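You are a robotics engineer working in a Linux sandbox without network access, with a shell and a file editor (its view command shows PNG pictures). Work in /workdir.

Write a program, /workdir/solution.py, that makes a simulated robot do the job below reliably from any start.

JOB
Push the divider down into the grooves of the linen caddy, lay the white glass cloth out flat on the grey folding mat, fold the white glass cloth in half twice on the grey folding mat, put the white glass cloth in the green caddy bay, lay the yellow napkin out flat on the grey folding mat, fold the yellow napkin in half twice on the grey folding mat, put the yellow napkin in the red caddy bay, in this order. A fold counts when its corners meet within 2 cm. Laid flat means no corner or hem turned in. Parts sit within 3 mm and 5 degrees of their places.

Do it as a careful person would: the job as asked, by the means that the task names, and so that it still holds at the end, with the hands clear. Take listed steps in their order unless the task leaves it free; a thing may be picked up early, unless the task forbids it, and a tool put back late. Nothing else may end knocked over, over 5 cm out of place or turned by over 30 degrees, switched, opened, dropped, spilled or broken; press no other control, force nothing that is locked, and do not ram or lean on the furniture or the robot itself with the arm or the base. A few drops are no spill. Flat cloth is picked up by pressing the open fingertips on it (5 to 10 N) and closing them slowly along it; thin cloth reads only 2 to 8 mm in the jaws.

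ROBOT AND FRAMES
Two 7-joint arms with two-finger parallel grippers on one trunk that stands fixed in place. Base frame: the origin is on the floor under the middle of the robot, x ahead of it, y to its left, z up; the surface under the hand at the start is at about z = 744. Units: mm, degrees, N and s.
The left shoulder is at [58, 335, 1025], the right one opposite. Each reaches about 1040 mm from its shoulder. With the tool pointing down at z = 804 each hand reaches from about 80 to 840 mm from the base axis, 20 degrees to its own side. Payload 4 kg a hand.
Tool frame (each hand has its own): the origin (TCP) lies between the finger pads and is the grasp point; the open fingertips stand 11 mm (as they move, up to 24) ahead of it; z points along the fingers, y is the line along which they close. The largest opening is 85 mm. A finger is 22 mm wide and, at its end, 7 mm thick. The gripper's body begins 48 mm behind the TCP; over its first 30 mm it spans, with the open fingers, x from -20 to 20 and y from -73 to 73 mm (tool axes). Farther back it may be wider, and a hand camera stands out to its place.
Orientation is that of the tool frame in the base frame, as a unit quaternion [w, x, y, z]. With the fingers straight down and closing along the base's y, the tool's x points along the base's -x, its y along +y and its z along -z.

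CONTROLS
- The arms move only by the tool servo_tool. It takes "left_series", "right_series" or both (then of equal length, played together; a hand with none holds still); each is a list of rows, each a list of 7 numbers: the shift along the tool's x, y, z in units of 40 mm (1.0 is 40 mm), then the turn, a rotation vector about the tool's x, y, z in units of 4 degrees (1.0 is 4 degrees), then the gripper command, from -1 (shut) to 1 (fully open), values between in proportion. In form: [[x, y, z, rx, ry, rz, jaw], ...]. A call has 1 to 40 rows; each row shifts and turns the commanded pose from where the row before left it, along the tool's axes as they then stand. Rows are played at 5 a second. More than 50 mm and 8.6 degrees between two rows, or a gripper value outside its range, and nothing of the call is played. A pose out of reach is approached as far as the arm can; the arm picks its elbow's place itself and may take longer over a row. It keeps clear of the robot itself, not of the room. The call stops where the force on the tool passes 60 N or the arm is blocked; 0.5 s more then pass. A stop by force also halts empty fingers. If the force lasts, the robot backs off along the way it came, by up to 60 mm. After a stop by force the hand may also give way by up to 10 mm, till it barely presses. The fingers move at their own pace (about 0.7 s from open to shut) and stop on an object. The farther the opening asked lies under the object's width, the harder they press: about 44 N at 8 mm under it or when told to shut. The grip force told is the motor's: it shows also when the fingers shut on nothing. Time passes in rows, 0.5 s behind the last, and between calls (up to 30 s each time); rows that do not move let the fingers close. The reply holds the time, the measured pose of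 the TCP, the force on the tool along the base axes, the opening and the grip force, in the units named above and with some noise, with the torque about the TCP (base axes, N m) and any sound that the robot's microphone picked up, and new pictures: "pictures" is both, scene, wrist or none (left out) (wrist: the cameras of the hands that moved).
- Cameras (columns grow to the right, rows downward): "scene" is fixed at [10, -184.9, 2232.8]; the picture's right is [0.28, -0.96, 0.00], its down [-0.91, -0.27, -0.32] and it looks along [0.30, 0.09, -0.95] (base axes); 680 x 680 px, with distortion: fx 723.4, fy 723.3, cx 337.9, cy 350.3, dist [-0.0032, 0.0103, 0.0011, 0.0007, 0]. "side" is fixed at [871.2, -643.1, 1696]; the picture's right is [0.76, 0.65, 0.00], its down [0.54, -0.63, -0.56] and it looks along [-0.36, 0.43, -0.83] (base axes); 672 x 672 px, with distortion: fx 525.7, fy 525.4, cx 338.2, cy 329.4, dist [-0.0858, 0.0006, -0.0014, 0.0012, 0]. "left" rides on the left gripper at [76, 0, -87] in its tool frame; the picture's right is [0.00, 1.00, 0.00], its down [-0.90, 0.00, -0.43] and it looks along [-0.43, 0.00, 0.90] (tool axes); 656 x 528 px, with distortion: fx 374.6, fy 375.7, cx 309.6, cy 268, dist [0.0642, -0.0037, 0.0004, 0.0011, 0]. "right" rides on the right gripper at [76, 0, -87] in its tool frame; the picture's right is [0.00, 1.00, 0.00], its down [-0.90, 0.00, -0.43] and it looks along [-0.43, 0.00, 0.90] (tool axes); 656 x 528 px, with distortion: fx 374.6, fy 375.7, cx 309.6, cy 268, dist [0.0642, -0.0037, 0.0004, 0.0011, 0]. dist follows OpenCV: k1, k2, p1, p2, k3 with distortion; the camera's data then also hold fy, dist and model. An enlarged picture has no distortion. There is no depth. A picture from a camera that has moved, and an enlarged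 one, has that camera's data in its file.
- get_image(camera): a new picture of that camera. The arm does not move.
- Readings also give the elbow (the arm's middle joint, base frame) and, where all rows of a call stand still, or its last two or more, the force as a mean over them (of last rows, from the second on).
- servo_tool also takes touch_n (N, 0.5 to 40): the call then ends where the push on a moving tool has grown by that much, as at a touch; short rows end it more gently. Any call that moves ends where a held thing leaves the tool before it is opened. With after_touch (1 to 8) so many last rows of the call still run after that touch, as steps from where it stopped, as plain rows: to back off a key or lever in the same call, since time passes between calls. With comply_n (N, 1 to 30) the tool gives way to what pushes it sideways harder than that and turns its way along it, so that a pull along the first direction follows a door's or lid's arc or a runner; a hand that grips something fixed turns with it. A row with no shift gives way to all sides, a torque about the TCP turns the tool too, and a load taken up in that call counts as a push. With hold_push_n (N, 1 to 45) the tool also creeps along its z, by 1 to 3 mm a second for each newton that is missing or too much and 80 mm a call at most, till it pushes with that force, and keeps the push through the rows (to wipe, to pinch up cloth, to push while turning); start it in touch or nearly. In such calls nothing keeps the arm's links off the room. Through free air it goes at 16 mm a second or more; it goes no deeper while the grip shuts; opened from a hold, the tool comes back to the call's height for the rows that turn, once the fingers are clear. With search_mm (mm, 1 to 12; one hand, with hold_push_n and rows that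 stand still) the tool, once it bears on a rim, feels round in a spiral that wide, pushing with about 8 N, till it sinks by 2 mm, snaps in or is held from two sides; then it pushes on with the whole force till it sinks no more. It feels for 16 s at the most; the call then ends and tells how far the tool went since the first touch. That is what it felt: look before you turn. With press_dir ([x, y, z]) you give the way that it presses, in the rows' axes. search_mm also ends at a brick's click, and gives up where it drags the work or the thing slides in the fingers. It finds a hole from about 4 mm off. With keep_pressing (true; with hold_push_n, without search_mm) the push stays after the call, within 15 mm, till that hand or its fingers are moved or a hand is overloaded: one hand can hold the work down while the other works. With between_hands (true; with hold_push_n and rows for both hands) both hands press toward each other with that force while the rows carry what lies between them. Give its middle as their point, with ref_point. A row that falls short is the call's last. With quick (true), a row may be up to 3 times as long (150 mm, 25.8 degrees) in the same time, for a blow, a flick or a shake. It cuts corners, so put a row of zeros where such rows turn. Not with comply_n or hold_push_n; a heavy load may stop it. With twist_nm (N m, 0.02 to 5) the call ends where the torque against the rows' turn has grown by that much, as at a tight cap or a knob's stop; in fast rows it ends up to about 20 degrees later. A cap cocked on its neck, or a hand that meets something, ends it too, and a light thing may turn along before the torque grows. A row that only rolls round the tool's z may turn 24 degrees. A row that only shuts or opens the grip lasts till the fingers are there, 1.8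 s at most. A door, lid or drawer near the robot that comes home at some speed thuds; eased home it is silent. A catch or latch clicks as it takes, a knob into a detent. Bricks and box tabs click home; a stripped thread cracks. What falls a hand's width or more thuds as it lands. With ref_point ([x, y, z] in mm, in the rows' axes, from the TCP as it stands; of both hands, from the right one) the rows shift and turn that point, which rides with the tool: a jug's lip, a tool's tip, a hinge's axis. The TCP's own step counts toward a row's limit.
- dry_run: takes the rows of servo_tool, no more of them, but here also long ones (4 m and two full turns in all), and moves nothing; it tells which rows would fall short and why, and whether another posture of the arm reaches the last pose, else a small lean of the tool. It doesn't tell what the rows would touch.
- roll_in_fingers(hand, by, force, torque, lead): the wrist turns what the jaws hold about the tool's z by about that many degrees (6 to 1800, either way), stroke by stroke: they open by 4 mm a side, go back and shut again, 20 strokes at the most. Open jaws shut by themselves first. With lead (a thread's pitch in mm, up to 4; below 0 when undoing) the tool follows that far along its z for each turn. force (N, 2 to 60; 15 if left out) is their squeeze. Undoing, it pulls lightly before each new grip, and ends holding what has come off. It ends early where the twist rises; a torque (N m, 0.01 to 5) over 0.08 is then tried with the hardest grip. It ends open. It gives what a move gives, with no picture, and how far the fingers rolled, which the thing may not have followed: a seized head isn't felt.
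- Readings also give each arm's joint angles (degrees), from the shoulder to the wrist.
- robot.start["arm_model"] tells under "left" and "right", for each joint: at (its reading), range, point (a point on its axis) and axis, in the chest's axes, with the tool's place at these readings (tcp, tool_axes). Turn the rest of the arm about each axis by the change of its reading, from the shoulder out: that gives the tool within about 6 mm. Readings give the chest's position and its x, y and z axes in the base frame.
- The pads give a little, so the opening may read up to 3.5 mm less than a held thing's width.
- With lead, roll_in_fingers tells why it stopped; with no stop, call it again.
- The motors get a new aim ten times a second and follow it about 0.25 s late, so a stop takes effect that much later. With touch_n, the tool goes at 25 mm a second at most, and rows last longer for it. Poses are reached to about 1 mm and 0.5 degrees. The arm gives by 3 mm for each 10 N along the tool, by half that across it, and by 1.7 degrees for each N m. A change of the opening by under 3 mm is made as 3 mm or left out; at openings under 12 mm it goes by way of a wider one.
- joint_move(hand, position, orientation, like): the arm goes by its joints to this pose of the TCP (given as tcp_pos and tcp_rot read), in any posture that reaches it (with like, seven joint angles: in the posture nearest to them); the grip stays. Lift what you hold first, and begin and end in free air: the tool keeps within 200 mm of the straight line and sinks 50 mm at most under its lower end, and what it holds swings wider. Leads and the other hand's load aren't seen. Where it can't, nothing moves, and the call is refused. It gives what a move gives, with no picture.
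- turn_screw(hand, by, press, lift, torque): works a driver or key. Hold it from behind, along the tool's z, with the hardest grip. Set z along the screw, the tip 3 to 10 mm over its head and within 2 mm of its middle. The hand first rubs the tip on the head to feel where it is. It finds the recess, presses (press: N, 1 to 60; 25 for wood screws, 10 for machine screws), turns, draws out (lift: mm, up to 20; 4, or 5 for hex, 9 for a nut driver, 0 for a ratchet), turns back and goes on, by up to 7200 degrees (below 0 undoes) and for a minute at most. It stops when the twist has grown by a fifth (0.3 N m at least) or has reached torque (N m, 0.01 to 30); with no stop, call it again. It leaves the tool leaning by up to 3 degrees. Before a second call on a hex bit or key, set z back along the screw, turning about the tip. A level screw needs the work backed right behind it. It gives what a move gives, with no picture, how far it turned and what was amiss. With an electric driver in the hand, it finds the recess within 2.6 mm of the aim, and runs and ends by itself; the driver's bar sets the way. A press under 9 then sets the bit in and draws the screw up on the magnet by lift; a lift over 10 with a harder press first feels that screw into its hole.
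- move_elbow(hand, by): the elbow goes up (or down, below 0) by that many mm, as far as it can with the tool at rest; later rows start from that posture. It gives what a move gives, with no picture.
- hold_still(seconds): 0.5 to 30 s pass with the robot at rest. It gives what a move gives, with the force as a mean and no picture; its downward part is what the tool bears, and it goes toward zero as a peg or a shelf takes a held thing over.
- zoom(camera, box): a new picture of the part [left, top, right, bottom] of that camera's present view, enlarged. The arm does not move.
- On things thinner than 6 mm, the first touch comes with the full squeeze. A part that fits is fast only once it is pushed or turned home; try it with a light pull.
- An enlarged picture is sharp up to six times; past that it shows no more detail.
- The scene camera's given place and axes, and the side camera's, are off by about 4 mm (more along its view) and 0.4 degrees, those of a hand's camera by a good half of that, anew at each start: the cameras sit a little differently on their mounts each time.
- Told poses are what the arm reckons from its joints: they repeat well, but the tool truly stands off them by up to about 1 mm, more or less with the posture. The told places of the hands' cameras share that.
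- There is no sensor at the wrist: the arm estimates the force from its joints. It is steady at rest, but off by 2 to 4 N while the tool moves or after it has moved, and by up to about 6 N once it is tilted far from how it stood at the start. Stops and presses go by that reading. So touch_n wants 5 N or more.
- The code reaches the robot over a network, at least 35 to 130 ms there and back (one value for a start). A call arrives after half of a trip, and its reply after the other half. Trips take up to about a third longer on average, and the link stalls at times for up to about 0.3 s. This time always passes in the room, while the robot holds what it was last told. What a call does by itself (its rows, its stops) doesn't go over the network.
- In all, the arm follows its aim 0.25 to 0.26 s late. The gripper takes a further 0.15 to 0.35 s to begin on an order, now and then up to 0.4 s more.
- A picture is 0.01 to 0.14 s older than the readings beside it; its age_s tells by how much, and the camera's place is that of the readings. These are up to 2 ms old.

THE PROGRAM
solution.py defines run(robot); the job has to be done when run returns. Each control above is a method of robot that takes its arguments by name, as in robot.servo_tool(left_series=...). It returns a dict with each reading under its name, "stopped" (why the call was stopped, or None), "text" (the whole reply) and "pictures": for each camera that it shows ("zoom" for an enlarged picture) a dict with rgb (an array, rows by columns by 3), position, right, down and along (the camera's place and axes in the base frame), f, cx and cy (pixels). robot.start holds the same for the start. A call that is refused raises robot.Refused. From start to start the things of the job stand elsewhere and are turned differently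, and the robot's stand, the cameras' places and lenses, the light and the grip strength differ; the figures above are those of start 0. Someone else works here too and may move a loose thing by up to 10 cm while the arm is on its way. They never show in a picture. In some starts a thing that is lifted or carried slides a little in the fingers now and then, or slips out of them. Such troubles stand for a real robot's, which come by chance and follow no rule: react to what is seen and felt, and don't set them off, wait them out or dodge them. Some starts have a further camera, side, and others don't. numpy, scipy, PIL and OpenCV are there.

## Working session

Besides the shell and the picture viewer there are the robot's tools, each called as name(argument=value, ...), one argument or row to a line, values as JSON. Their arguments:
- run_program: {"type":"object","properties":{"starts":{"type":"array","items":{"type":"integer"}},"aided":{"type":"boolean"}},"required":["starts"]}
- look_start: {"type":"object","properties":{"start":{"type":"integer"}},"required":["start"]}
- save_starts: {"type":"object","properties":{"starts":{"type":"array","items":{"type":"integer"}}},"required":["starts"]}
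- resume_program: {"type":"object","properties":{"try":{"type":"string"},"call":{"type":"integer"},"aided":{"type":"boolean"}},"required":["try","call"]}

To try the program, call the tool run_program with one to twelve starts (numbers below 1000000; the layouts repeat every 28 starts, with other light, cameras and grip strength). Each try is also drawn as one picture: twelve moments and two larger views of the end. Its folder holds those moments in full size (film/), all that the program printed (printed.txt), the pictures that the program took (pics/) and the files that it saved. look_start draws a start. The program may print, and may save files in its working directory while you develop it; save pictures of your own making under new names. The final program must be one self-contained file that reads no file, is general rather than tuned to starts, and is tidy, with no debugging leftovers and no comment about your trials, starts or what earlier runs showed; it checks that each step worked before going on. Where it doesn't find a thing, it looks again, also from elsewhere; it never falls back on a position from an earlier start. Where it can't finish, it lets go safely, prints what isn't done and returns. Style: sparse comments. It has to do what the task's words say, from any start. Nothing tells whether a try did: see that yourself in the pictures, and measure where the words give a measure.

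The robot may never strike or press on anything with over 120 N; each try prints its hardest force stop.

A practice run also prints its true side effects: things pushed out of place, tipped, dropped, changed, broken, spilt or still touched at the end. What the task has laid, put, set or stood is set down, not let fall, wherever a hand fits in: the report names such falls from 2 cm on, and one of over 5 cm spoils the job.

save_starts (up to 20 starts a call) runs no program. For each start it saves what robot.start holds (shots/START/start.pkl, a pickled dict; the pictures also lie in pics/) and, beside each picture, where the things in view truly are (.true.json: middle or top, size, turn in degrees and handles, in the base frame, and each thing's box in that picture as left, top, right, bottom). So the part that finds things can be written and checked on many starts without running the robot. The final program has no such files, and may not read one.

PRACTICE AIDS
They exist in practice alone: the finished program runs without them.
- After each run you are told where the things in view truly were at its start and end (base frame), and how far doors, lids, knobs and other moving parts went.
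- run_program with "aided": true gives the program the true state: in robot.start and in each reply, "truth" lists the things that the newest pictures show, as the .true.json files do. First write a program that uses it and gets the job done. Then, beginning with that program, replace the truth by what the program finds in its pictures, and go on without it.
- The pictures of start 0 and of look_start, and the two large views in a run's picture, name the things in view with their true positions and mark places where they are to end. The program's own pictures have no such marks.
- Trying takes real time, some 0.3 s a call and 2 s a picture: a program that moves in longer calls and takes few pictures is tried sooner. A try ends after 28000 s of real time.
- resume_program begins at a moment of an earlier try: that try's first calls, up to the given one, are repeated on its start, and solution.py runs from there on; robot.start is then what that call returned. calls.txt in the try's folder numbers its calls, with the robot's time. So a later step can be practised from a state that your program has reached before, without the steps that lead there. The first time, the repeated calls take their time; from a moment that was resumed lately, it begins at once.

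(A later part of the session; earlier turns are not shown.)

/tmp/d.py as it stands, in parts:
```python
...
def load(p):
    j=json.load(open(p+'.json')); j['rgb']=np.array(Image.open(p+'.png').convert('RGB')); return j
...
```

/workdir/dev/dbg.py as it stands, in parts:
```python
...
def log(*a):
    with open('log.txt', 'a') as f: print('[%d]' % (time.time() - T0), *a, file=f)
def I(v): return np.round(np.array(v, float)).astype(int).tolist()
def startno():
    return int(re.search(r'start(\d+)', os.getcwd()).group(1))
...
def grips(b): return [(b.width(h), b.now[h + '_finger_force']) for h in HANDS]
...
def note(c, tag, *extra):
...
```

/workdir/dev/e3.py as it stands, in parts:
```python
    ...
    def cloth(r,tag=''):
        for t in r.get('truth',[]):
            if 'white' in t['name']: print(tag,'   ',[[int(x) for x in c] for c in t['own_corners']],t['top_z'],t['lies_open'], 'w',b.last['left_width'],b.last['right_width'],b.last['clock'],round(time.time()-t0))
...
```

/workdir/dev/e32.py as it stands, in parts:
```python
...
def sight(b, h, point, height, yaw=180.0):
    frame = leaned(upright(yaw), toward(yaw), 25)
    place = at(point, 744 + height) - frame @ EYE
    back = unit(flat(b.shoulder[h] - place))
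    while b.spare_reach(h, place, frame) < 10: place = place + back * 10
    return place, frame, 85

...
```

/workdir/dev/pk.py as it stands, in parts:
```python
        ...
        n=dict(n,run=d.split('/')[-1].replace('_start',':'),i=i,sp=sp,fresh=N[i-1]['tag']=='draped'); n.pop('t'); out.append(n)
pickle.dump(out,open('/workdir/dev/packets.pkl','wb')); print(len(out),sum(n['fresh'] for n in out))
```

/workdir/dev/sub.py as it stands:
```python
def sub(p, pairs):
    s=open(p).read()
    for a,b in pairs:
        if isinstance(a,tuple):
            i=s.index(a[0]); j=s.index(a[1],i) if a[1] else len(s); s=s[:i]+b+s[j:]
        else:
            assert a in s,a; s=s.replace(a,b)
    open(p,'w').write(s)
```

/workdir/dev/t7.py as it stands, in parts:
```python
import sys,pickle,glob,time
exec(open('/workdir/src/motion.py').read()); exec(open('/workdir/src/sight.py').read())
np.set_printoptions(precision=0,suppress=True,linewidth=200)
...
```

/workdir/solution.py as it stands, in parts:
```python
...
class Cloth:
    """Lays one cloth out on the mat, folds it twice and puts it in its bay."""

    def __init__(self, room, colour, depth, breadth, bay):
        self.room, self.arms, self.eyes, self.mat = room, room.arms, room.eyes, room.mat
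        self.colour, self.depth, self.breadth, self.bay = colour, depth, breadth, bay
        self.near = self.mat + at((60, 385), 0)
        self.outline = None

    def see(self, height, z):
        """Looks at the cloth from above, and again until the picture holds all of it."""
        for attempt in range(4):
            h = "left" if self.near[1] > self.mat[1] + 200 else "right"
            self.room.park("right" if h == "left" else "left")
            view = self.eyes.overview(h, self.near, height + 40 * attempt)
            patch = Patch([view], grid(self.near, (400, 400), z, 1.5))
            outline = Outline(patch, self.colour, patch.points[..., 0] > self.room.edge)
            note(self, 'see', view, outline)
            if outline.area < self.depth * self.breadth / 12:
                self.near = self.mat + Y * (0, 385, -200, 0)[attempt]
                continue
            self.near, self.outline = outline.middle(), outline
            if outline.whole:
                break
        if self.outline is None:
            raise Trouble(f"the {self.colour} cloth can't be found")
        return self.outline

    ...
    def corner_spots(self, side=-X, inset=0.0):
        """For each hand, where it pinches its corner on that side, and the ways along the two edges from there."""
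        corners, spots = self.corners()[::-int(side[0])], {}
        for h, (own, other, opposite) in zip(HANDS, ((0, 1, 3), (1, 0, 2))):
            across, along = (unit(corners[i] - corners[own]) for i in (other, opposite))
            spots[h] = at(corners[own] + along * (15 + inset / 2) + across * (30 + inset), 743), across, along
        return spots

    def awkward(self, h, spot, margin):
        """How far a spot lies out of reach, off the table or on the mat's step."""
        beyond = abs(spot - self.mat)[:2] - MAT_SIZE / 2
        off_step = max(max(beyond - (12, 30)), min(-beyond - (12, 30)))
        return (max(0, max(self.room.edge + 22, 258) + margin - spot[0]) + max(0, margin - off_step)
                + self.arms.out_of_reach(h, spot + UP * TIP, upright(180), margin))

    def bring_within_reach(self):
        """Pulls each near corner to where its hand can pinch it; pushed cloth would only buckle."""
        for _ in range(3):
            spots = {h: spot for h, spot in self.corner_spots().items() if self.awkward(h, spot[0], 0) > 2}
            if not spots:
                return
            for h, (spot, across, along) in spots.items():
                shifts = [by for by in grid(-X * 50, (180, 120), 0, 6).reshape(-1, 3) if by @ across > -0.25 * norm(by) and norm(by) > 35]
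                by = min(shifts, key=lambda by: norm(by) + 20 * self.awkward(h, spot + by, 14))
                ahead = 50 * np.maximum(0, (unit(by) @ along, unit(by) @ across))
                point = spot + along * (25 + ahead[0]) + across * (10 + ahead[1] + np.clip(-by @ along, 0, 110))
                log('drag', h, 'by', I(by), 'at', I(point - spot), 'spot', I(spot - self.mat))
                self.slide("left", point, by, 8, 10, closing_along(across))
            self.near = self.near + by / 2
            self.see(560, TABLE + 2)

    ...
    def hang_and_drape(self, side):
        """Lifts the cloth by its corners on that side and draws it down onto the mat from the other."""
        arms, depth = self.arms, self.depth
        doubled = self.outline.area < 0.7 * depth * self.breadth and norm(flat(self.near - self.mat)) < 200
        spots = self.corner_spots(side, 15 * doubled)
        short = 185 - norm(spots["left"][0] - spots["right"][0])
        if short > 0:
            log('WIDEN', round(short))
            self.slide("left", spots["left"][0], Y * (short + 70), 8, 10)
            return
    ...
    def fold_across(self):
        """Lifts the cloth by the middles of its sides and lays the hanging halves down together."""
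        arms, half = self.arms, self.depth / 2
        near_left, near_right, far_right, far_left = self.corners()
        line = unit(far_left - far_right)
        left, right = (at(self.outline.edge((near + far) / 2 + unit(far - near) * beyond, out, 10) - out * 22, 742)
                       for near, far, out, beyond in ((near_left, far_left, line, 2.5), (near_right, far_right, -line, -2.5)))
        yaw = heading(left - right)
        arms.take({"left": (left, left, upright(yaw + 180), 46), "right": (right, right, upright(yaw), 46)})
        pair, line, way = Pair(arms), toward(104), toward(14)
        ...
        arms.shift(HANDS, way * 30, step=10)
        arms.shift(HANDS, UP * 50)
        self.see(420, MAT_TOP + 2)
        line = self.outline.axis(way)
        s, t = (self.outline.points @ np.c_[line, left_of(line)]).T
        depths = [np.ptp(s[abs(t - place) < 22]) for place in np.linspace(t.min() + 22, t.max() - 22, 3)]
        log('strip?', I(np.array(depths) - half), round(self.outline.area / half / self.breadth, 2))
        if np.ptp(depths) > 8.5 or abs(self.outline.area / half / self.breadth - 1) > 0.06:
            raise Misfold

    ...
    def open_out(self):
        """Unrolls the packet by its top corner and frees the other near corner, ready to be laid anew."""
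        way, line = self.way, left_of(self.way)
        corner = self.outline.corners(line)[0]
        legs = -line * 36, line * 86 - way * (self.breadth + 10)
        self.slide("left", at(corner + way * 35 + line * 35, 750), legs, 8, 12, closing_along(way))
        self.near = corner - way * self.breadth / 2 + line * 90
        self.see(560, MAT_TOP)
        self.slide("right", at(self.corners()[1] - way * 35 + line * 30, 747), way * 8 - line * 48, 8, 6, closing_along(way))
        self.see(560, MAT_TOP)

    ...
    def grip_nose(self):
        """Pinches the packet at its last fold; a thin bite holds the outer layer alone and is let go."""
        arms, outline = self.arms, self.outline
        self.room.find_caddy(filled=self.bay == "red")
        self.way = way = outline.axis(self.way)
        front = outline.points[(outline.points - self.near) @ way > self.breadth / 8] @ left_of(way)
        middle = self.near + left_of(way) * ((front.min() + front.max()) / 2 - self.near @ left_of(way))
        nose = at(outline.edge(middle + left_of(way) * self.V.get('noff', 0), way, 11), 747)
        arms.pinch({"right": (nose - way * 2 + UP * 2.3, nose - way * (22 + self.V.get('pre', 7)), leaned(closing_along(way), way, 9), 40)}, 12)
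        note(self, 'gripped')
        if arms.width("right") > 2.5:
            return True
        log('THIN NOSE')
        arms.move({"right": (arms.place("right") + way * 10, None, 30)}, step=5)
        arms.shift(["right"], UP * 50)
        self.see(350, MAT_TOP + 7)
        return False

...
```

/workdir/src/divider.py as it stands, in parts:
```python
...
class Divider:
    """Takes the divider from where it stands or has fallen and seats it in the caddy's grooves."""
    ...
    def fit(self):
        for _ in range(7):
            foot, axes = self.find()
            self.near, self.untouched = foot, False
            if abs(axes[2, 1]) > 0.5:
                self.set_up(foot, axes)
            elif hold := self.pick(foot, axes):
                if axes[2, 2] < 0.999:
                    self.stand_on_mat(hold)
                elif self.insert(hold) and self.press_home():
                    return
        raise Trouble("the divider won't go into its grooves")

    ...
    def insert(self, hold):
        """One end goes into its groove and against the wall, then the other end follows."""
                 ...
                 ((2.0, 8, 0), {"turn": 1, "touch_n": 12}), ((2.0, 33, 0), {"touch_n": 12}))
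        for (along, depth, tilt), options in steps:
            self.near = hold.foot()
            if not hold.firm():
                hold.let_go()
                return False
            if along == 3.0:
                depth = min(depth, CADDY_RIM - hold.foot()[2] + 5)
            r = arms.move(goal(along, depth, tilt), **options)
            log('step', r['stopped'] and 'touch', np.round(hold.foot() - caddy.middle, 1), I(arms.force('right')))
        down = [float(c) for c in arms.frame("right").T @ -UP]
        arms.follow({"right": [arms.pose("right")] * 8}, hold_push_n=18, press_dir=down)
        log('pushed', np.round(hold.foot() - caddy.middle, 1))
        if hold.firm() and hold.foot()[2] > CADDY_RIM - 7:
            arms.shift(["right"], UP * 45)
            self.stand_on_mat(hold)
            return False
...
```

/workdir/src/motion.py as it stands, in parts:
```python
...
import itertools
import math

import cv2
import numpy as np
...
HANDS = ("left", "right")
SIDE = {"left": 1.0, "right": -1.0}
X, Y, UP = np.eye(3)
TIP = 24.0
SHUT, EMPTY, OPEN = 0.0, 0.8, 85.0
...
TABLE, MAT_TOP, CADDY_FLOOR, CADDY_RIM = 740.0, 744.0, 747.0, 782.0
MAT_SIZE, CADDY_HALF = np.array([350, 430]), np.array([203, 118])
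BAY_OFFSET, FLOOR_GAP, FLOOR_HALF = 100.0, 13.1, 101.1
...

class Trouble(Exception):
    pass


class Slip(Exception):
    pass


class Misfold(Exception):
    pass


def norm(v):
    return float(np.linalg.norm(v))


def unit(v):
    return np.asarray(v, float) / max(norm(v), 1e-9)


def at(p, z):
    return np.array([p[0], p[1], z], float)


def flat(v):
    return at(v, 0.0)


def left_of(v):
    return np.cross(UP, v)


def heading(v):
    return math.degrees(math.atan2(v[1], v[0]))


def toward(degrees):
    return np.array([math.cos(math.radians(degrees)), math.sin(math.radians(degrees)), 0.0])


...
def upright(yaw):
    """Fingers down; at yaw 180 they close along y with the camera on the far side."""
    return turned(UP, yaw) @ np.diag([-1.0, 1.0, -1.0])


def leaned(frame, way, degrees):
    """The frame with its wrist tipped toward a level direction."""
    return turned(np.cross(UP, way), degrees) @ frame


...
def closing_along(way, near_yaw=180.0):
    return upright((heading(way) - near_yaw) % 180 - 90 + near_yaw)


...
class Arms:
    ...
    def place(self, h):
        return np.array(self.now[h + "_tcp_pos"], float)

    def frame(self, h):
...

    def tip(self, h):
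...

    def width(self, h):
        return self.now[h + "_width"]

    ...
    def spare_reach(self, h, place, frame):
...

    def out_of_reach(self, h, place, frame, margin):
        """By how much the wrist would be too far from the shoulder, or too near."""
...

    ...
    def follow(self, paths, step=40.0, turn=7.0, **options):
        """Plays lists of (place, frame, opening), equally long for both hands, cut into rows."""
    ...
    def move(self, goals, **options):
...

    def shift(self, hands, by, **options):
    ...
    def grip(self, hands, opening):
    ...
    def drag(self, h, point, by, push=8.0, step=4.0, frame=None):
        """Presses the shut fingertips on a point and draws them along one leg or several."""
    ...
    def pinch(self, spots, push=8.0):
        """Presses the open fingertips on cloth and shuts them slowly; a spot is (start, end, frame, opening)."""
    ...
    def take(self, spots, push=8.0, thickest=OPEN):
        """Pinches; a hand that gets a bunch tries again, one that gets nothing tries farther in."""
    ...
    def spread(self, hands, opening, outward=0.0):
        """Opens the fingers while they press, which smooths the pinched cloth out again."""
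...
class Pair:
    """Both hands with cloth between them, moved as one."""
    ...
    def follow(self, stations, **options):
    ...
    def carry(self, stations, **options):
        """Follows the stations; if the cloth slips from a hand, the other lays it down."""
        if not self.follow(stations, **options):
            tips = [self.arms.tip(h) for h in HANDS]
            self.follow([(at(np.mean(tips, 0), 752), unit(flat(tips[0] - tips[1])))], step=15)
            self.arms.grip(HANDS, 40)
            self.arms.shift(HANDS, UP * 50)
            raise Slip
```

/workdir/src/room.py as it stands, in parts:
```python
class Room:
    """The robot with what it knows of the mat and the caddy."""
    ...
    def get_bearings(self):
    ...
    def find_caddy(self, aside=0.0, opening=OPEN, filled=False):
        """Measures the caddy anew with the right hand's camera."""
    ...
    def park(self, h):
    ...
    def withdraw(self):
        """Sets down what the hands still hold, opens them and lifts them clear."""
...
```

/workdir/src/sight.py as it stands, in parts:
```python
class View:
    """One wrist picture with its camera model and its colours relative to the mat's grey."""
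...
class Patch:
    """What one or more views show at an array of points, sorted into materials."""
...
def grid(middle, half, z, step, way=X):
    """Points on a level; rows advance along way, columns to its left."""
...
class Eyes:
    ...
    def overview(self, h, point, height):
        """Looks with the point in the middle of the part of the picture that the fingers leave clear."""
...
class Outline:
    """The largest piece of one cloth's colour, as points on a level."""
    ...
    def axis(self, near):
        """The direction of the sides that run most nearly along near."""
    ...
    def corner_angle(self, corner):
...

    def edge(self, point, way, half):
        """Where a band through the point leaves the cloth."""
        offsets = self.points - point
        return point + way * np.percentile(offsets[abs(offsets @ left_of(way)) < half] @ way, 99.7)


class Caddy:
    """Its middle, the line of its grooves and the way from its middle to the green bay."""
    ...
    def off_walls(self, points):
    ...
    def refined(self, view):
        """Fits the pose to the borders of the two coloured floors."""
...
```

```bash
cd /workdir && cp -r src dev/src_059 && cat > src/cloth.py <<'EOF'


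@dataclass
class Linen:
    """A cloth's size and bay, and the corrections that its wavy, skewed cut calls for (mm)."""

    name: str
    colour: str
    depth: float
    breadth: float
    bay: str
    skew: float
    baring: float
    spine_offset: float
    hem_offset: float
    flare: float


LINEN = (Linen("the white glass cloth", "white", 280, 360, "green", skew=12, baring=4, spine_offset=0, hem_offset=0, flare=19),
         Linen("the yellow napkin", "yellow", 302, 299, "red", skew=7, baring=9, spine_offset=-6, hem_offset=-3.5, flare=14))


class Cloth:
    """Lays one cloth out on the mat, folds it twice and puts it in its bay."""

    def __init__(self, room, linen):
        self.room, self.arms, self.eyes, self.mat = room, room.arms, room.eyes, room.mat
        self.linen, self.depth, self.breadth = linen, linen.depth, linen.breadth
        self.near = self.mat + at((60, 385), 0)
        self.outline = self.way = self.one_layer = None

    def stow(self):
        self.see(560, TABLE + 2)
        for attempts_left in reversed(range(5)):
            self.bring_within_reach()
            self.lay()
            try:
                self.fold_across()
                self.fold_along()
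            except Misfold:
                self.see(480, MAT_TOP + 1)
                continue
            if self.corners_meet():
                return self.put_away()
            if attempts_left:
                self.open_out()
        raise Trouble(f"{self.linen.name} won't fold squarely")

    def see(self, height, z):
        """Looks at the cloth from above, and again until the picture holds all of it."""
        self.outline = None
        for attempt in range(4):
            h = "left" if self.near[1] > self.mat[1] + 200 else "right"
            self.room.park(OTHER[h])
            view = self.eyes.overview(h, self.near, height + 40 * attempt)
            patch = Patch([view], grid(self.near, (400, 400), z, 1.5))
            outline = Outline(patch, self.linen.colour, patch.points[..., 0] > self.room.edge)
            if outline.area < self.depth * self.breadth / 12:
                self.near = self.mat + Y * (0, 385, -300, 0)[attempt]
                continue
            self.near, self.outline = outline.middle(), outline
            if outline.whole:
                break
        if self.outline is None:
            raise Trouble(f"{self.linen.name} can't be found")

    def share(self):
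        """The part of the whole cloth's area that the outline covers."""
        return self.outline.area / self.depth / self.breadth

    def corners(self):
        return self.outline.corners(self.outline.axis(X))

    def slide(self, h, *how):
        self.room.park(OTHER[h])
        self.arms.drag(h, *how)

    def corner_spots(self, side=-X, inset=0.0):
        """For each hand, where it pinches its corner on that side, and the ways along the two edges from there."""
        corners, spots = self.corners()[::-int(side[0])], {}
        for h, (own, other, opposite) in zip(HANDS, ((0, 1, 3), (1, 0, 2))):
            across, along = (unit(corners[i] - corners[own]) for i in (other, opposite))
            spots[h] = at(corners[own] + along * (15 + inset / 2) + across * (30 + inset), 743), across, along
        return spots

    def awkward(self, h, spot, margin):
        """How far a spot lies out of reach, off the table or on the mat's step."""
        beyond = abs(spot - self.mat)[:2] - MAT_SIZE / 2
        off_step = max(max(beyond - (12, 30)), min(-beyond - (12, 30)))
        return (max(0, max(self.room.edge + 22, 258) + margin - spot[0]) + max(0, margin - off_step)
                + self.arms.out_of_reach(h, spot + UP * TIP, upright(180), margin))

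    def bring_within_reach(self):
        """Pulls each near corner to where its hand can pinch it; pushed cloth would only buckle."""
        for _ in range(3):
            spots = {h: spot for h, spot in self.corner_spots().items() if self.awkward(h, spot[0], 0) > 2}
            if not spots:
                return
            for h, (spot, across, along) in spots.items():
                shifts = [by for by in grid(-X * 50, (180, 120), 0, 6).reshape(-1, 3)
                          if by @ across > -0.25 * norm(by) and norm(by) > 35]
                by = min(shifts, key=lambda by: norm(by) + 20 * self.awkward(h, spot + by, 14))
                ahead = 50 * np.maximum(0, (unit(by) @ along, unit(by) @ across))
                point = spot + along * (25 + ahead[0]) + across * (10 + ahead[1] + np.clip(-by @ along, 0, 110))
                self.slide("left", point, by, 8, 10, closing_along(across))
            self.near = self.near + by / 2
            self.see(560, TABLE + 2)

    def lay(self):
        """Drapes the cloth from either side in turn; while it is doubled, from the side that lies on top."""
        side = -X
        for attempt in range(8):
            with contextlib.suppress(Misfold):
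                self.hang_and_drape(side)
            self.see(480, MAT_TOP + 1)
            if self.lies_flat():
                return
            side = -side if self.share() > 0.75 or attempt % 3 == 2 else -X
        raise Trouble(f"{self.linen.name} won't lie flat")

    def lies_flat(self):
        corners = self.corners()
        sides = np.linalg.norm(corners - np.roll(corners, -1, 0), axis=1)
        return (np.all(abs(self.outline.points - self.mat)[:, :2] < MAT_SIZE / 2 + 3)
                and np.all(sides > np.tile((self.breadth - 30, self.depth - 22), 2))
                and max(map(self.outline.corner_angle, corners)) < 116
                and self.share() > 0.915)

    def hang_and_drape(self, side):
        """Lifts the cloth by its corners on that side and draws it down onto the mat from the other."""
        arms, depth = self.arms, self.depth
        doubled = self.share() < 0.7 and norm(flat(self.near - self.mat)) < 200
        spots = self.corner_spots(side, 15 * doubled)
        short = 185 - norm(spots["left"][0] - spots["right"][0])
        if short > 0:
            return self.slide("left", spots["left"][0], Y * (short + 70), 8, 10)
        lean = min(lean for lean in range(0, 41, 2) if lean == 40 or all(
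            arms.spare_reach(h, p + UP * TIP, leaned(upright(180), -X, lean)) > 0 for h, (p, _, _) in spots.items()))
        arms.take({h: (p, p + across * 22, leaned(closing_along(across), left_of(across) * -SIDE[h], lean), 44)
                   for h, (p, across, _) in spots.items()})
        pair = Pair(arms, lean)
        pair.carry([(at(pair.middle - side * 8, 783), pair.line, lean)], step=15)
        pair.gap = self.breadth - 97 - 30 * doubled
        goal, top = flat(self.mat - Y * 10), 750 + depth
        start, end = goal - side * 165, goal + side * (depth / 2 - 10)

        def station(p, z, lean, line=Y):
            return at(p, z), line, -lean * side[0]

        rise, way = pair.middle - side * 70, start - pair.middle
        pair.follow([station(rise + way * 0.1, 935, 10, pair.line), station(rise + way * 0.35, top, 15, pair.line)]
                    + [station(start, top, 15)] * 6, step=30)
        pair.follow([station(start + side * 15, top - 74, 15), station(start + side * 90, top - 100, 15),
                     station(start + side * 180, top - 170, 10), station(end - side * 15, 790, 5), station(end, 772, 0)], step=16)
        pair.follow([station(end, 748, 0)], step=12)
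        arms.spread(HANDS, 52, 0.5)
        self.near = self.mat

    def fold_across(self):
        """Lifts the cloth by the middles of its sides and lays the hanging halves down together."""
        arms, half = self.arms, self.depth / 2
        near_left, near_right, far_right, far_left = self.corners()
        line = unit(far_left - far_right)
        left, right = (at(self.outline.edge((near + far) / 2 + unit(far - near) * beyond, out, 10) - out * 22, 742)
                       for near, far, out, beyond in ((near_left, far_left, line, 2.5), (near_right, far_right, -line, -2.5)))
        yaw = heading(left - right)
        arms.take({"left": (left, left, upright(yaw + 180), 46), "right": (right, right, upright(yaw), 46)})
        pair, line, way = Pair(arms), toward(104), toward(14)
        stretch = np.clip((norm(flat(self.mat - arms.shoulder["left"])) - 580) / 100, 0, 1)
        self.near = self.mat + at((-28, -3), 0) + at((-30, 20), 0) * stretch
        spine, hang = self.near + way * (half / 2 + 5), 722 + half
        pair.carry([(at(pair.middle, 775), pair.line)], step=15)
        pair.carry([(at(pair.middle, hang + 25), pair.line)], step=20)
        pair.gap += 6
        pair.carry([(at(pair.middle, hang + 25), pair.line), (at(spine - way * (half + 45), hang + 30), line)], step=20, turn=4)
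        pair.follow([(at(spine - way * (half - 15), hang - 20), line), (at(spine - way * 45, 773), line),
                     (at(spine - way * 15, 755), line)], step=15)
        arms.move({h: (arms.place(h) + way * 15, None, 32) for h in HANDS}, step=5)
        arms.shift(HANDS, way * 30, step=10)
        arms.shift(HANDS, UP * 50)
        self.see(420, MAT_TOP + 2)
        depths = self.outline.spans(self.outline.axis(way), 44)
        if np.ptp(depths) > 8.5 or abs(2 * self.share() - 1) > 0.06:
            raise Misfold

    def square_up(self, line):
        """Pulls the upper layer along the hem until both layers end together, and back to bare the lower one."""
        way, pull = -left_of(line), self.linen.skew
        middle = at(self.near + way * 0.7, 746)
        for attempt in range(3):
            spine = self.outline.edge(middle, line, 25)
            end = self.outline.edge(spine - line * 100, way, 15)
            self.arms.drag("right", at(end - way * 35, 747), way * pull, frame=upright(heading(line) + 90))
            if attempt == 0:
                self.arms.drag("right", at(spine - line * 65, 747), line * self.linen.baring)
            self.see(420, MAT_TOP + 2)
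            at_hem, _, at_spine = self.outline.spans(way, 36)
            if at_hem < max(at_spine - 2.2, self.breadth + 4):
                return
            pull = min(14, 11 + 2 * (at_hem - at_spine))

    def fold_along(self):
        """Lifts the strip at the middles of its spine and its lower hem and lays it down doubled."""
        arms, half, linen = self.arms, self.breadth / 2, self.linen
        line = self.outline.axis(toward(14))
        way = -left_of(line)
        self.square_up(line)
        spine = self.outline.edge(self.near, line, 25)
        middle = at(np.mean([self.outline.edge(spine - line * 20, side, 12) for side in (way, -way)], 0), 746) + way * 0.5
        spine = at(self.outline.edge(middle, line, 25) - line * 12 + way * linen.spine_offset, 748)
        hem = at(self.outline.edge(middle + way * linen.hem_offset, -line, 12) - line * 0.5, 746)
        arms.take({"left": (spine, spine, leaned(upright(heading(line) + 180), line, 4), 46),
                   "right": (hem, hem, upright(heading(line)), 46)}, 24)
        pair = Pair(arms)
        way = -left_of(pair.line)
        end = pair.middle + way * max(50, half + hem[1] - 65)

        def station(back, z):
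            return at(end - way * back, 745 + z), pair.line

        pair.carry([(at(pair.middle, 775), pair.line)], step=18)
        pair.carry([(at(pair.middle, 762 + half), pair.line)], step=18)
        self.one_layer = arms.width("right")
        pair.gap += 9
        pair.carry([(at(pair.middle, 762 + half), pair.line), station(half + 95, half + 17)], step=18)
        pair.follow([station(half + 70, half - 15), station(half + 25, half - 22), station(25, 28), station(0, 10)], step=14)
        arms.grip(HANDS, 26)
        pair.gap += 56
        pair.follow([(*station(0, 20), 0, 26), (*station(0, 70), 0, 26)], step=12)
        for h in HANDS:
            self.room.park(h)
        self.near, self.way = end - way * half / 2, way
        self.see(350, MAT_TOP + 7)

    def corners_meet(self):
        """A corner that stands out lengthens the packet along its hems or flares its free end."""
        length = self.outline.spans(self.way, 50)[0] - self.breadth / 2
        flare = self.outline.spans(left_of(self.way), 50)[2] - self.depth / 2
        return length < 8 and flare < self.linen.flare and 0.89 < 4 * self.share() < 1.1

    def open_out(self):
        """Unrolls the packet by its top corner and frees the other near corner, ready to be laid anew."""
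        way, line = self.way, left_of(self.way)
        corner = self.outline.corners(line)[0]
        legs = -line * 36, line * 86 - way * (self.breadth + 10)
        self.slide("left", at(corner + way * 35 + line * 35, 750), legs, 8, 12, closing_along(way))
        self.near = corner - way * self.breadth / 2 + line * 90
        self.see(560, MAT_TOP)
        self.slide("right", at(self.corners()[1] - way * 35 + line * 30, 747), way * 8 - line * 48, 8, 6, closing_along(way))
        self.see(560, MAT_TOP)

    def put_away(self):
        caddy = self.room.find_caddy(filled=self.linen is not LINEN[0])
        bay, axes = flat(caddy.bay(self.linen.bay)), np.c_[caddy.to_green, caddy.line]
        for _ in range(6):
            offsets = (self.outline.points - bay) @ axes
            low, high = np.percentile(offsets, (0.3, 99.7), 0)
            over = np.maximum(-low, high) - BAY_HALF
            if max(over) < 3:
                return
            if max(over) < 35:
                way = axes[:, np.argmax(over)] * -np.sign(low + high)[np.argmax(over)]
                self.arms.drag("right", at(bay + way * 50, 756), way * min(max(over) + 6, 22), 6, 3)
            elif self.grip_nose():
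                self.carry(bay)
            self.see(340, MAT_TOP + 8)
        raise Trouble(f"{self.linen.name} won't go into its bay")

    def grip_nose(self):
        """Pinches the packet at its last fold; a thin bite holds the outer layer alone and is let go."""
        arms, outline = self.arms, self.outline
        self.way = way = outline.axis(self.way)
        front = outline.points[(outline.points - self.near) @ way > self.breadth / 8] @ left_of(way)
        middle = self.near + left_of(way) * ((front.min() + front.max()) / 2 - self.near @ left_of(way))
        nose = at(outline.edge(middle, way, 11), 747)
        if self.room.caddy.off_walls(nose + way * 10) < 22:
            raise Trouble(f"{self.linen.name} lies on the caddy's wall")
        arms.pinch({"right": (nose - way * 2 + UP * 2.3, nose - way * 29, leaned(closing_along(way), way, 9), 40)}, 12)
        if arms.width("right") > self.one_layer + 0.25:
            return True
        self.one_layer = EMPTY
        arms.move({"right": (arms.place("right") + way * 10, None, 30)}, step=5)
        arms.shift(["right"], UP * 50)
        return False

    def carry(self, bay):
        """Draws the packet by its nose over the caddy's wall into the bay."""
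        arms, caddy, way = self.arms, self.room.caddy, self.way
        into = min((-caddy.line, caddy.line, caddy.to_green, -caddy.to_green), key=lambda way: way[1])
        beyond = (bay - caddy.middle) @ into > BAY_OFFSET / 2

        def over(p, way, z):
            return at(p, z + TIP), closing_along(way), SHUT

        start, gate = flat(arms.tip("right")), bay - into * (150 + 2 * BAY_OFFSET * beyond)
        end = min(self.breadth / 4 - 18, 64 if abs(into @ caddy.to_green) > 0.5 else 74)
        route = [(-240, 807), (-140, 838), (-60, 838)] if beyond else [(-30, 807)]
        path = [over(bay + into * along, into, z) for along, z in route + [(end - 15, 790)] if along > (start - bay) @ into]
        if (gate - start) @ into > 0:
            length = norm(gate - start)
            curve = interpolate.CubicHermiteSpline((0, 1), (start, gate), (way * length, into * length))
            path[:0] = [over(curve(s), unit(curve(s, 1)) + way * (1 - s) + into * s, 755 + 52 * s) for s in np.linspace(0.1, 1, 10)]
        else:
            path[:0] = [over(start, way, 807)]
        arms.follow({"right": path + [over(bay + into * end, into, 762)]}, step=15)
        self.way = max((sign * arms.frame("right")[:, 1] for sign in (1, -1)), key=lambda v: v @ (way + into))
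        self.way, self.near = unit(flat(self.way)), arms.tip("right") - into * (self.breadth / 4 - 18)
        arms.move({"right": (arms.place("right") + self.way * 4 + UP * 2, None, 26)}, step=3)
        arms.shift(["right"], UP * 80)
EOF
cat > src/main.py <<'EOF'


def run(robot):
    room = Room(robot)
    steps = [("the divider", lambda: Divider(room).fit())]
    steps += [(linen.name, lambda linen=linen: Cloth(room, linen).stow()) for linen in LINEN]
    try:
        room.get_bearings()
        while steps:
            steps[0][1]()
            del steps[0]
    except (Trouble, robot.Refused) as trouble:
        print(f"Stopped: {trouble}. Not done: {', '.join(name for name, _ in steps)}.")
    room.withdraw()
EOF
python3 - <<'EOF'
import re,sys
sys.path.insert(0,'/workdir/dev')
from sub import sub
for f in ('motion','room','divider'):
    p=f'/workdir/src/{f}.py'; s=open(p).read()
    s=''.join(l for l in s.splitlines(True) if not re.match(r"\s*(log\(|import pickle)",l))
    open(p,'w').write(s)
sub('/workdir/src/divider.py',[("r = arms.move(goal(","arms.move(goal(")])
sub('/workdir/src/motion.py',[("import math\n","import math\nfrom dataclasses import dataclass\n"),
 ('SIDE = {"left": 1.0, "right": -1.0}\n','SIDE = {"left": 1.0, "right": -1.0}\nOTHER = {"left": "right", "right": "left"}\n'),
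 ("MAT_SIZE, CADDY_HALF = np.array([350, 430]), np.array([203, 118])","MAT_SIZE, CADDY_HALF, BAY_HALF = np.array([350, 430]), np.array([203, 118]), np.array([93, 107])"),
 ("class Trouble(Exception):\n    pass\n\n\nclass Slip(Exception):\n    pass\n\n\nclass Misfold(Exception):\n    pass\n",
  'class Trouble(Exception):\n    """The job can\'t go on."""\n\n\nclass Misfold(Exception):\n    """The cloth has to be laid out anew."""\n'),
 ("raise Slip","raise Misfold")])
sub('/workdir/src/sight.py',[('''    def edge(self, point, way, half):''','''    def spans(self, way, band):
        """Its lengths along way in three bands: on the right, in the middle and on the left."""
        s, t = (self.points @ np.c_[way, left_of(way)]).T
        return [np.ptp(s[abs(t - place) < band / 2]) for place in np.linspace(t.min() + band / 2, t.max() - band / 2, 3)]

    def edge(self, point, way, half):''')])
EOF
grep -n "log(\|note(\|pickle\|thing(" src/*.py; cat dev/f7.sh
```

```text
src/sight.py:56:        self.logs = np.log(self.rgb)
src/sight.py:303:    outer = np.log(view.sample(rim + out[:, side] * gap))
src/sight.py:304:    inner = np.log(view.sample(rim - out[:, side] * np.minimum(gap, thickness[:, side] + 2)))
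#!/bin/bash
for d in $(ls -d /workdir/runs/$1_start* | sort -V); do [ -n "$2" ] && [[ ! " $2 " =~ " ${d##*_start} " ]] && continue; echo "== ${d##*_start} "; awk '/spots|judge/{s=1} /hang s|gripped|REDO/{s=0} s&&/pinch|RETAKE|spots/{print; next} /VARIANT|TROUBLE|SPREAD|Error|SLIP|flat\?|REACH|judge|REDO|THIN|WIDEN|^\[[0-9]*\] drag|Stopped/{print}' $d/log.txt | grep -vE "gate|down a|draped|released" | sed 's/^\[[0-9]*\] //; s/len.*t [0-9]*//; s/ at \[.*//; s/^white //; s/^yellow //; s/z \[.*//; s/VARIANT//; s/(8[45][^)]*), //; s/SPREAD/>/; s/\[[0-9, ]*\] \([01]\.[0-9]*\) \[/\1 [/; s/^ *//' | tr -d ",':" | cut -c1-80 | awk '{ if ($1=="flat?"||$1=="white"||$1=="yellow"||$1=="see"||$1=="gripped") printf "\n%s", $0; else printf " | %s", $0 } END {print ""}' | tail -n +2; done
```

```bash
cd /workdir && cat > dev/hooks.py <<'EOF'

def wrap(cls, name, after=None, before=None):
    f = getattr(cls, name)
    def g(self, *a, **k):
        if before: before(self, *a, **k)
        r = f(self, *a, **k)
        if after: after(self, r, *a, **k)
        return r
    setattr(cls, name, g)
CUR = {}
def _init(c, r, room, linen): c.colour = linen.colour; CUR['c'] = c
wrap(Cloth, '__init__', _init)
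wrap(Eyes, 'overview', lambda e, r, *a, **k: CUR.update(view=r))
wrap(Cloth, 'see', lambda c, r, *a: note(c, 'see', CUR['view'], c.outline))
def _take(b, spots, push=8.0, *a):
    if push == 24: note(CUR['c'], 'spots', spots['left'][0], spots['right'][0])
wrap(Arms, 'take', None, _take)
wrap(Arms, 'pinch', lambda b, r, *a, **k: log('  pinch', grips(b)))
wrap(Arms, 'drag', None, lambda b, h, p, by, *a, **k: log('  drag', h, I(by)))
def _flat(c, r):
    C = c.corners(); log('flat?', I(np.linalg.norm(C - np.roll(C, -1, 0), axis=1)), round(c.share(), 3), I([c.outline.corner_angle(p) for p in C]), 'OK' if r else 'NO')
wrap(Cloth, 'lies_flat', _flat)
def _judge(c, r):
    log('judge', round(c.outline.spans(c.way, 50)[0] - c.breadth / 2, 1), round(c.outline.spans(left_of(c.way), 50)[2] - c.depth / 2, 1), round(4 * c.share(), 3), 'OK' if r else 'REDO')
wrap(Cloth, 'corners_meet', _judge)
def _nose(c, r): note(c, 'gripped'); r or log('THIN NOSE')
wrap(Cloth, 'grip_nose', _nose)
wrap(Cloth, 'carry', lambda c, r, *a: note(c, 'released'))
wrap(Cloth, 'put_away', lambda c, r: log('DONE', c.colour, round(c.arms.now['clock'])))
wrap(Cloth, 'fold_across', lambda c, r: log('strip ok'))
wrap(Cloth, 'square_up', lambda c, r, line: log('spans', np.round(np.array(c.outline.spans(-left_of(line), 36)) - c.breadth, 1)))
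wrap(Divider, 'find', lambda d, r: log('divider at', I(r[0]), I(r[1][:, 2] * 100), round(d.arms.now['clock'])))
wrap(Divider, 'press_home', lambda d, r: log('divider home', r, round(d.arms.now['clock'])))
LIMIT = [760]
def _limit(c, *a):
    if c.arms.now['clock'] > LIMIT[0] - (170 if c.colour == 'white' else 0): raise Trouble('time')
wrap(Cloth, 'hang_and_drape', None, _limit)
_ti = Trouble.__init__
def _tlog(self, *a): log('TROUBLE', *a); Exception.__init__(self, *a)
Trouble.__init__ = _tlog
def _mlog(self, *a): log('REDO misfold'); Exception.__init__(self, *a)
Misfold.__init__ = _mlog
def true_ab(c):
    C = corners(c.arms, c.colour); return (C - C.mean(0)) @ np.array([-c.way, -left_of(c.way)]).T
def true_fan(c):
    g = true_ab(c)[:, 1]; return (g[0] + g[3] - g[1] - g[2]) / 2
EOF
cat > dev/mk.sh <<'EOF'
#!/bin/bash
cd /workdir; S="src/motion.py src/sight.py src/room.py src/divider.py src/cloth.py src/main.py"
if [ "$1" = final ]; then cat $S > solution.py; else cat $S dev/dbg.py dev/hooks.py dev/$1.py > solution.py; fi
python3 -m pyflakes solution.py 2>/dev/null | grep -v "imported but\|redefin"; python3 -c "import solution"
EOF
cat > dev/e54.py <<'EOF'
STARTS = [1, 3, 4, 18, 6, 12, 14, 16, 17, 19, 20, 21]
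def _variant(c, r, room, linen):
    n = STARTS.index(startno() % 28)
    if linen.colour == 'yellow':
        linen.spine_offset = (-5, -8, 3)[n % 3]; log('VARIANT yellow soff', linen.spine_offset)
wrap(Cloth, '__init__', _variant)
def _deck(c, r):
    G = true_ab(c)
    if np.ptp(G, axis=0).max() > 45: return
    fan = true_fan(c); way, line = c.way, left_of(c.way)
    if -15 < fan < 9: return
    end = c.outline.edge(c.near + line * 30, -way, 15)
    spine = c.outline.edge(end + way * 32, line, 10)
    by = 1.4 * (fan + 3)
    log('VARIANT deck', round(fan), round(by))
    c.arms.drag('right', at(spine - line * (13 + max(fan, 0)), 752), line * by, 8, 3, upright(heading(line) + 180))
    c.see(350, MAT_TOP + 7)
wrap(Cloth, 'fold_along', _deck)
EOF
dev/mk.sh e54; cat > dev/bay.py <<'EOF'
import sys,glob,pickle; sys.path.insert(0,'/workdir')
from solution import *
for d in sorted(glob.glob('/workdir/runs/05[89]_start*')):
    N=[pickle.load(open(f,'rb')) for f in sorted(glob.glob(d+'/note*.pkl'))]
    for i,n in enumerate(N):
        if 'view' in n and i and N[i-1]['tag'] in('down','released'):
            cs=sorted(glob.glob(d+'/caddy*.pkl')); t=pickle.load(open(cs[-1],'rb'))
            v=View(n['view']['picture'],n['view']['mount'],n['view']['grey'])
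            r=Caddy.spot([View(t[0],t[1],t[2])],t[3],True); c=r.refined(View(t[0],t[1],t[2])) or r
            bay=flat(c.bay('green' if n['colour']=='white' else 'red'))
            p=Patch([v],grid(bay,(400,400),752,1.5)); o=Outline(p,n['colour'],p.points[...,0]>n['mat'][0]-210)
            off=(o.points-bay)@np.c_[c.to_green,c.line]; lo,hi=np.percentile(off,(.3,99.7),0)
            print(d[-11:],n['colour'],I(lo),I(hi),I(np.maximum(-lo,hi)-BAY_HALF),o.whole,n['t']['top_z'])
EOF
python3 dev/bay.py
```

```text
/058_start0 white [-89, -89] [90, 118] [-3, 11] True 787.0Traceback (most recent call last):
  File "/workdir/dev/bay.py", line 12, in <module>
    off=(o.points-bay)@np.c_[c.to_green,c.line]; lo,hi=np.percentile(off,(.3,99.7),0)
                                                       ~~~~~~~~~~~~~^^^^^^^^^^^^^^^^^
    return _quantile_unchecked(
        a, q, axis, out, overwrite_input, method, keepdims, weights)
    return _ureduce(a,
                    func=_quantile_ureduce_func,
    ...<5 lines>...
                    overwrite_input=overwrite_input,
                    method=method)
    r = func(a, **kwargs)
    result = _quantile(arr,
                       quantiles=q,
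    ...<2 lines>...
                       out=out,
                       weights=wgt)
    slices_having_nans = np.isnan(arr[-1, ...])
                                  ~~~^^^^^^^^^
IndexError: index -1 is out of bounds for axis 0 with size 0
```

```bash
cd /workdir && python3 - <<'EOF'
s=open('dev/bay.py').read()
s=s.replace("            off=(o.points","            if not len(o.points): print(d[-11:],n['colour'],'EMPTY',sum('view' in m for m in N[:i]),len(n['points']), I(n['view']['picture']['position']),I(bay)); continue\n            off=(o.points")
s=s.replace("o.whole,n","o.whole,round(o.area/(25200 if n['colour']=='white' else 22575),2),sum('view' in m for m in N[:i]),n")
open('dev/bay.py','w').write(s)
EOF
python3 dev/bay.py
```

```text
/058_start0 white [-89, -89] [90, 118] [-3, 11] True 1.19 8 787.0
/058_start0 yellow EMPTY 17 0 [456, -441, 1073] [455, -440, 0]
058_start10 white [-74, -93] [70, 88] [-19, -14] True 1.03 7 771.0
058_start10 yellow [-94, -68] [87, 139] [1, 32] True 1.28 16 796.0
058_start11 white [-77, -93] [68, 86] [-16, -14] True 1.01 6 770.0
058_start11 yellow [-91, -76] [94, 117] [1, 10] True 1.18 14 786.0
058_start13 white [-75, -96] [70, 82] [-18, -11] True 0.99 7 768.0
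058_start13 yellow [-94, -79] [103, 127] [10, 20] True 1.35 16 797.0
058_start15 white [-77, -94] [72, 87] [-16, -13] True 1.04 8 770.0
058_start15 yellow [-75, -80] [76, 69] [-17, -27] True 0.95 16 782.0
/058_start2 white [137, -111] [163, 74] [70, 4] False 0.07 7 764.0
/058_start2 yellow [-73, -73] [97, 140] [4, 33] True 1.1 17 812.0
058_start22 white [-99, -89] [93, 110] [6, 3] False 1.22 9 792.0
058_start22 yellow [-95, -74] [100, 115] [7, 8] False 1.19 20 804.0
058_start24 white [-75, -94] [91, 90] [-2, -13] True 1.07 8 775.0
058_start24 yellow [-102, -76] [104, 123] [11, 16] True 1.28 17 793.0
/058_start5 white [-75, -96] [68, 81] [-18, -11] True 1.0 7 769.0
/058_start5 yellow [-98, -77] [107, 113] [14, 6] False 1.25 18 792.0
/058_start7 white [-87, -87] [66, 101] [-6, -6] True 1.06 8 773.0
/058_start7 yellow [-73, -81] [78, 67] [-15, -26] True 0.96 18 777.0
/058_start8 white [-68, -86] [94, 113] [1, 6] True 1.09 7 779.0
/058_start8 yellow [-97, -71] [83, 120] [4, 13] True 1.17 19 789.0
/058_start9 white [-74, -92] [73, 92] [-19, -15] True 1.04 7 776.0
/058_start9 yellow [-98, -75] [99, 119] [6, 12] True 1.27 16 787.0
/059_start0 white [-70, -94] [85, 92] [-8, -13] True 1.03 11 781.0
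059_start11 white [-59, -90] [90, 84] [-3, -17] True 0.95 27 782.0
059_start13 white [-76, -95] [71, 86] [-17, -12] True 1.04 7 769.0
059_start15 white [-73, -91] [71, 91] [-20, -16] True 1.02 15 770.0
059_start15 yellow [-70, -74] [88, 74] [-5, -33] True 0.99 34 769.0
/059_start2 yellow [-62, -95] [98, 66] [5, -12] True 1.0 28 780.0
059_start24 white [-67, -96] [76, 83] [-17, -11] True 0.97 7 769.0
059_start24 yellow [-74, -76] [88, 74] [-5, -31] True 1.0 31 768.0
/059_start7 yellow [-74, -68] [94, 79] [1, -28] True 1.02 30 767.0
/059_start8 white [-75, -87] [71, 101] [-18, -6] True 1.06 15 777.0
/059_start8 yellow [-74, -80] [82, 75] [-11, -27] True 0.94 31 780.0
/059_start9 white [-70, -87] [70, 100] [-23, -7] True 1.01 24 780.0
/059_start9 yellow [-69, -70] [87, 85] [-6, -22] True 0.99 34 775.0
```

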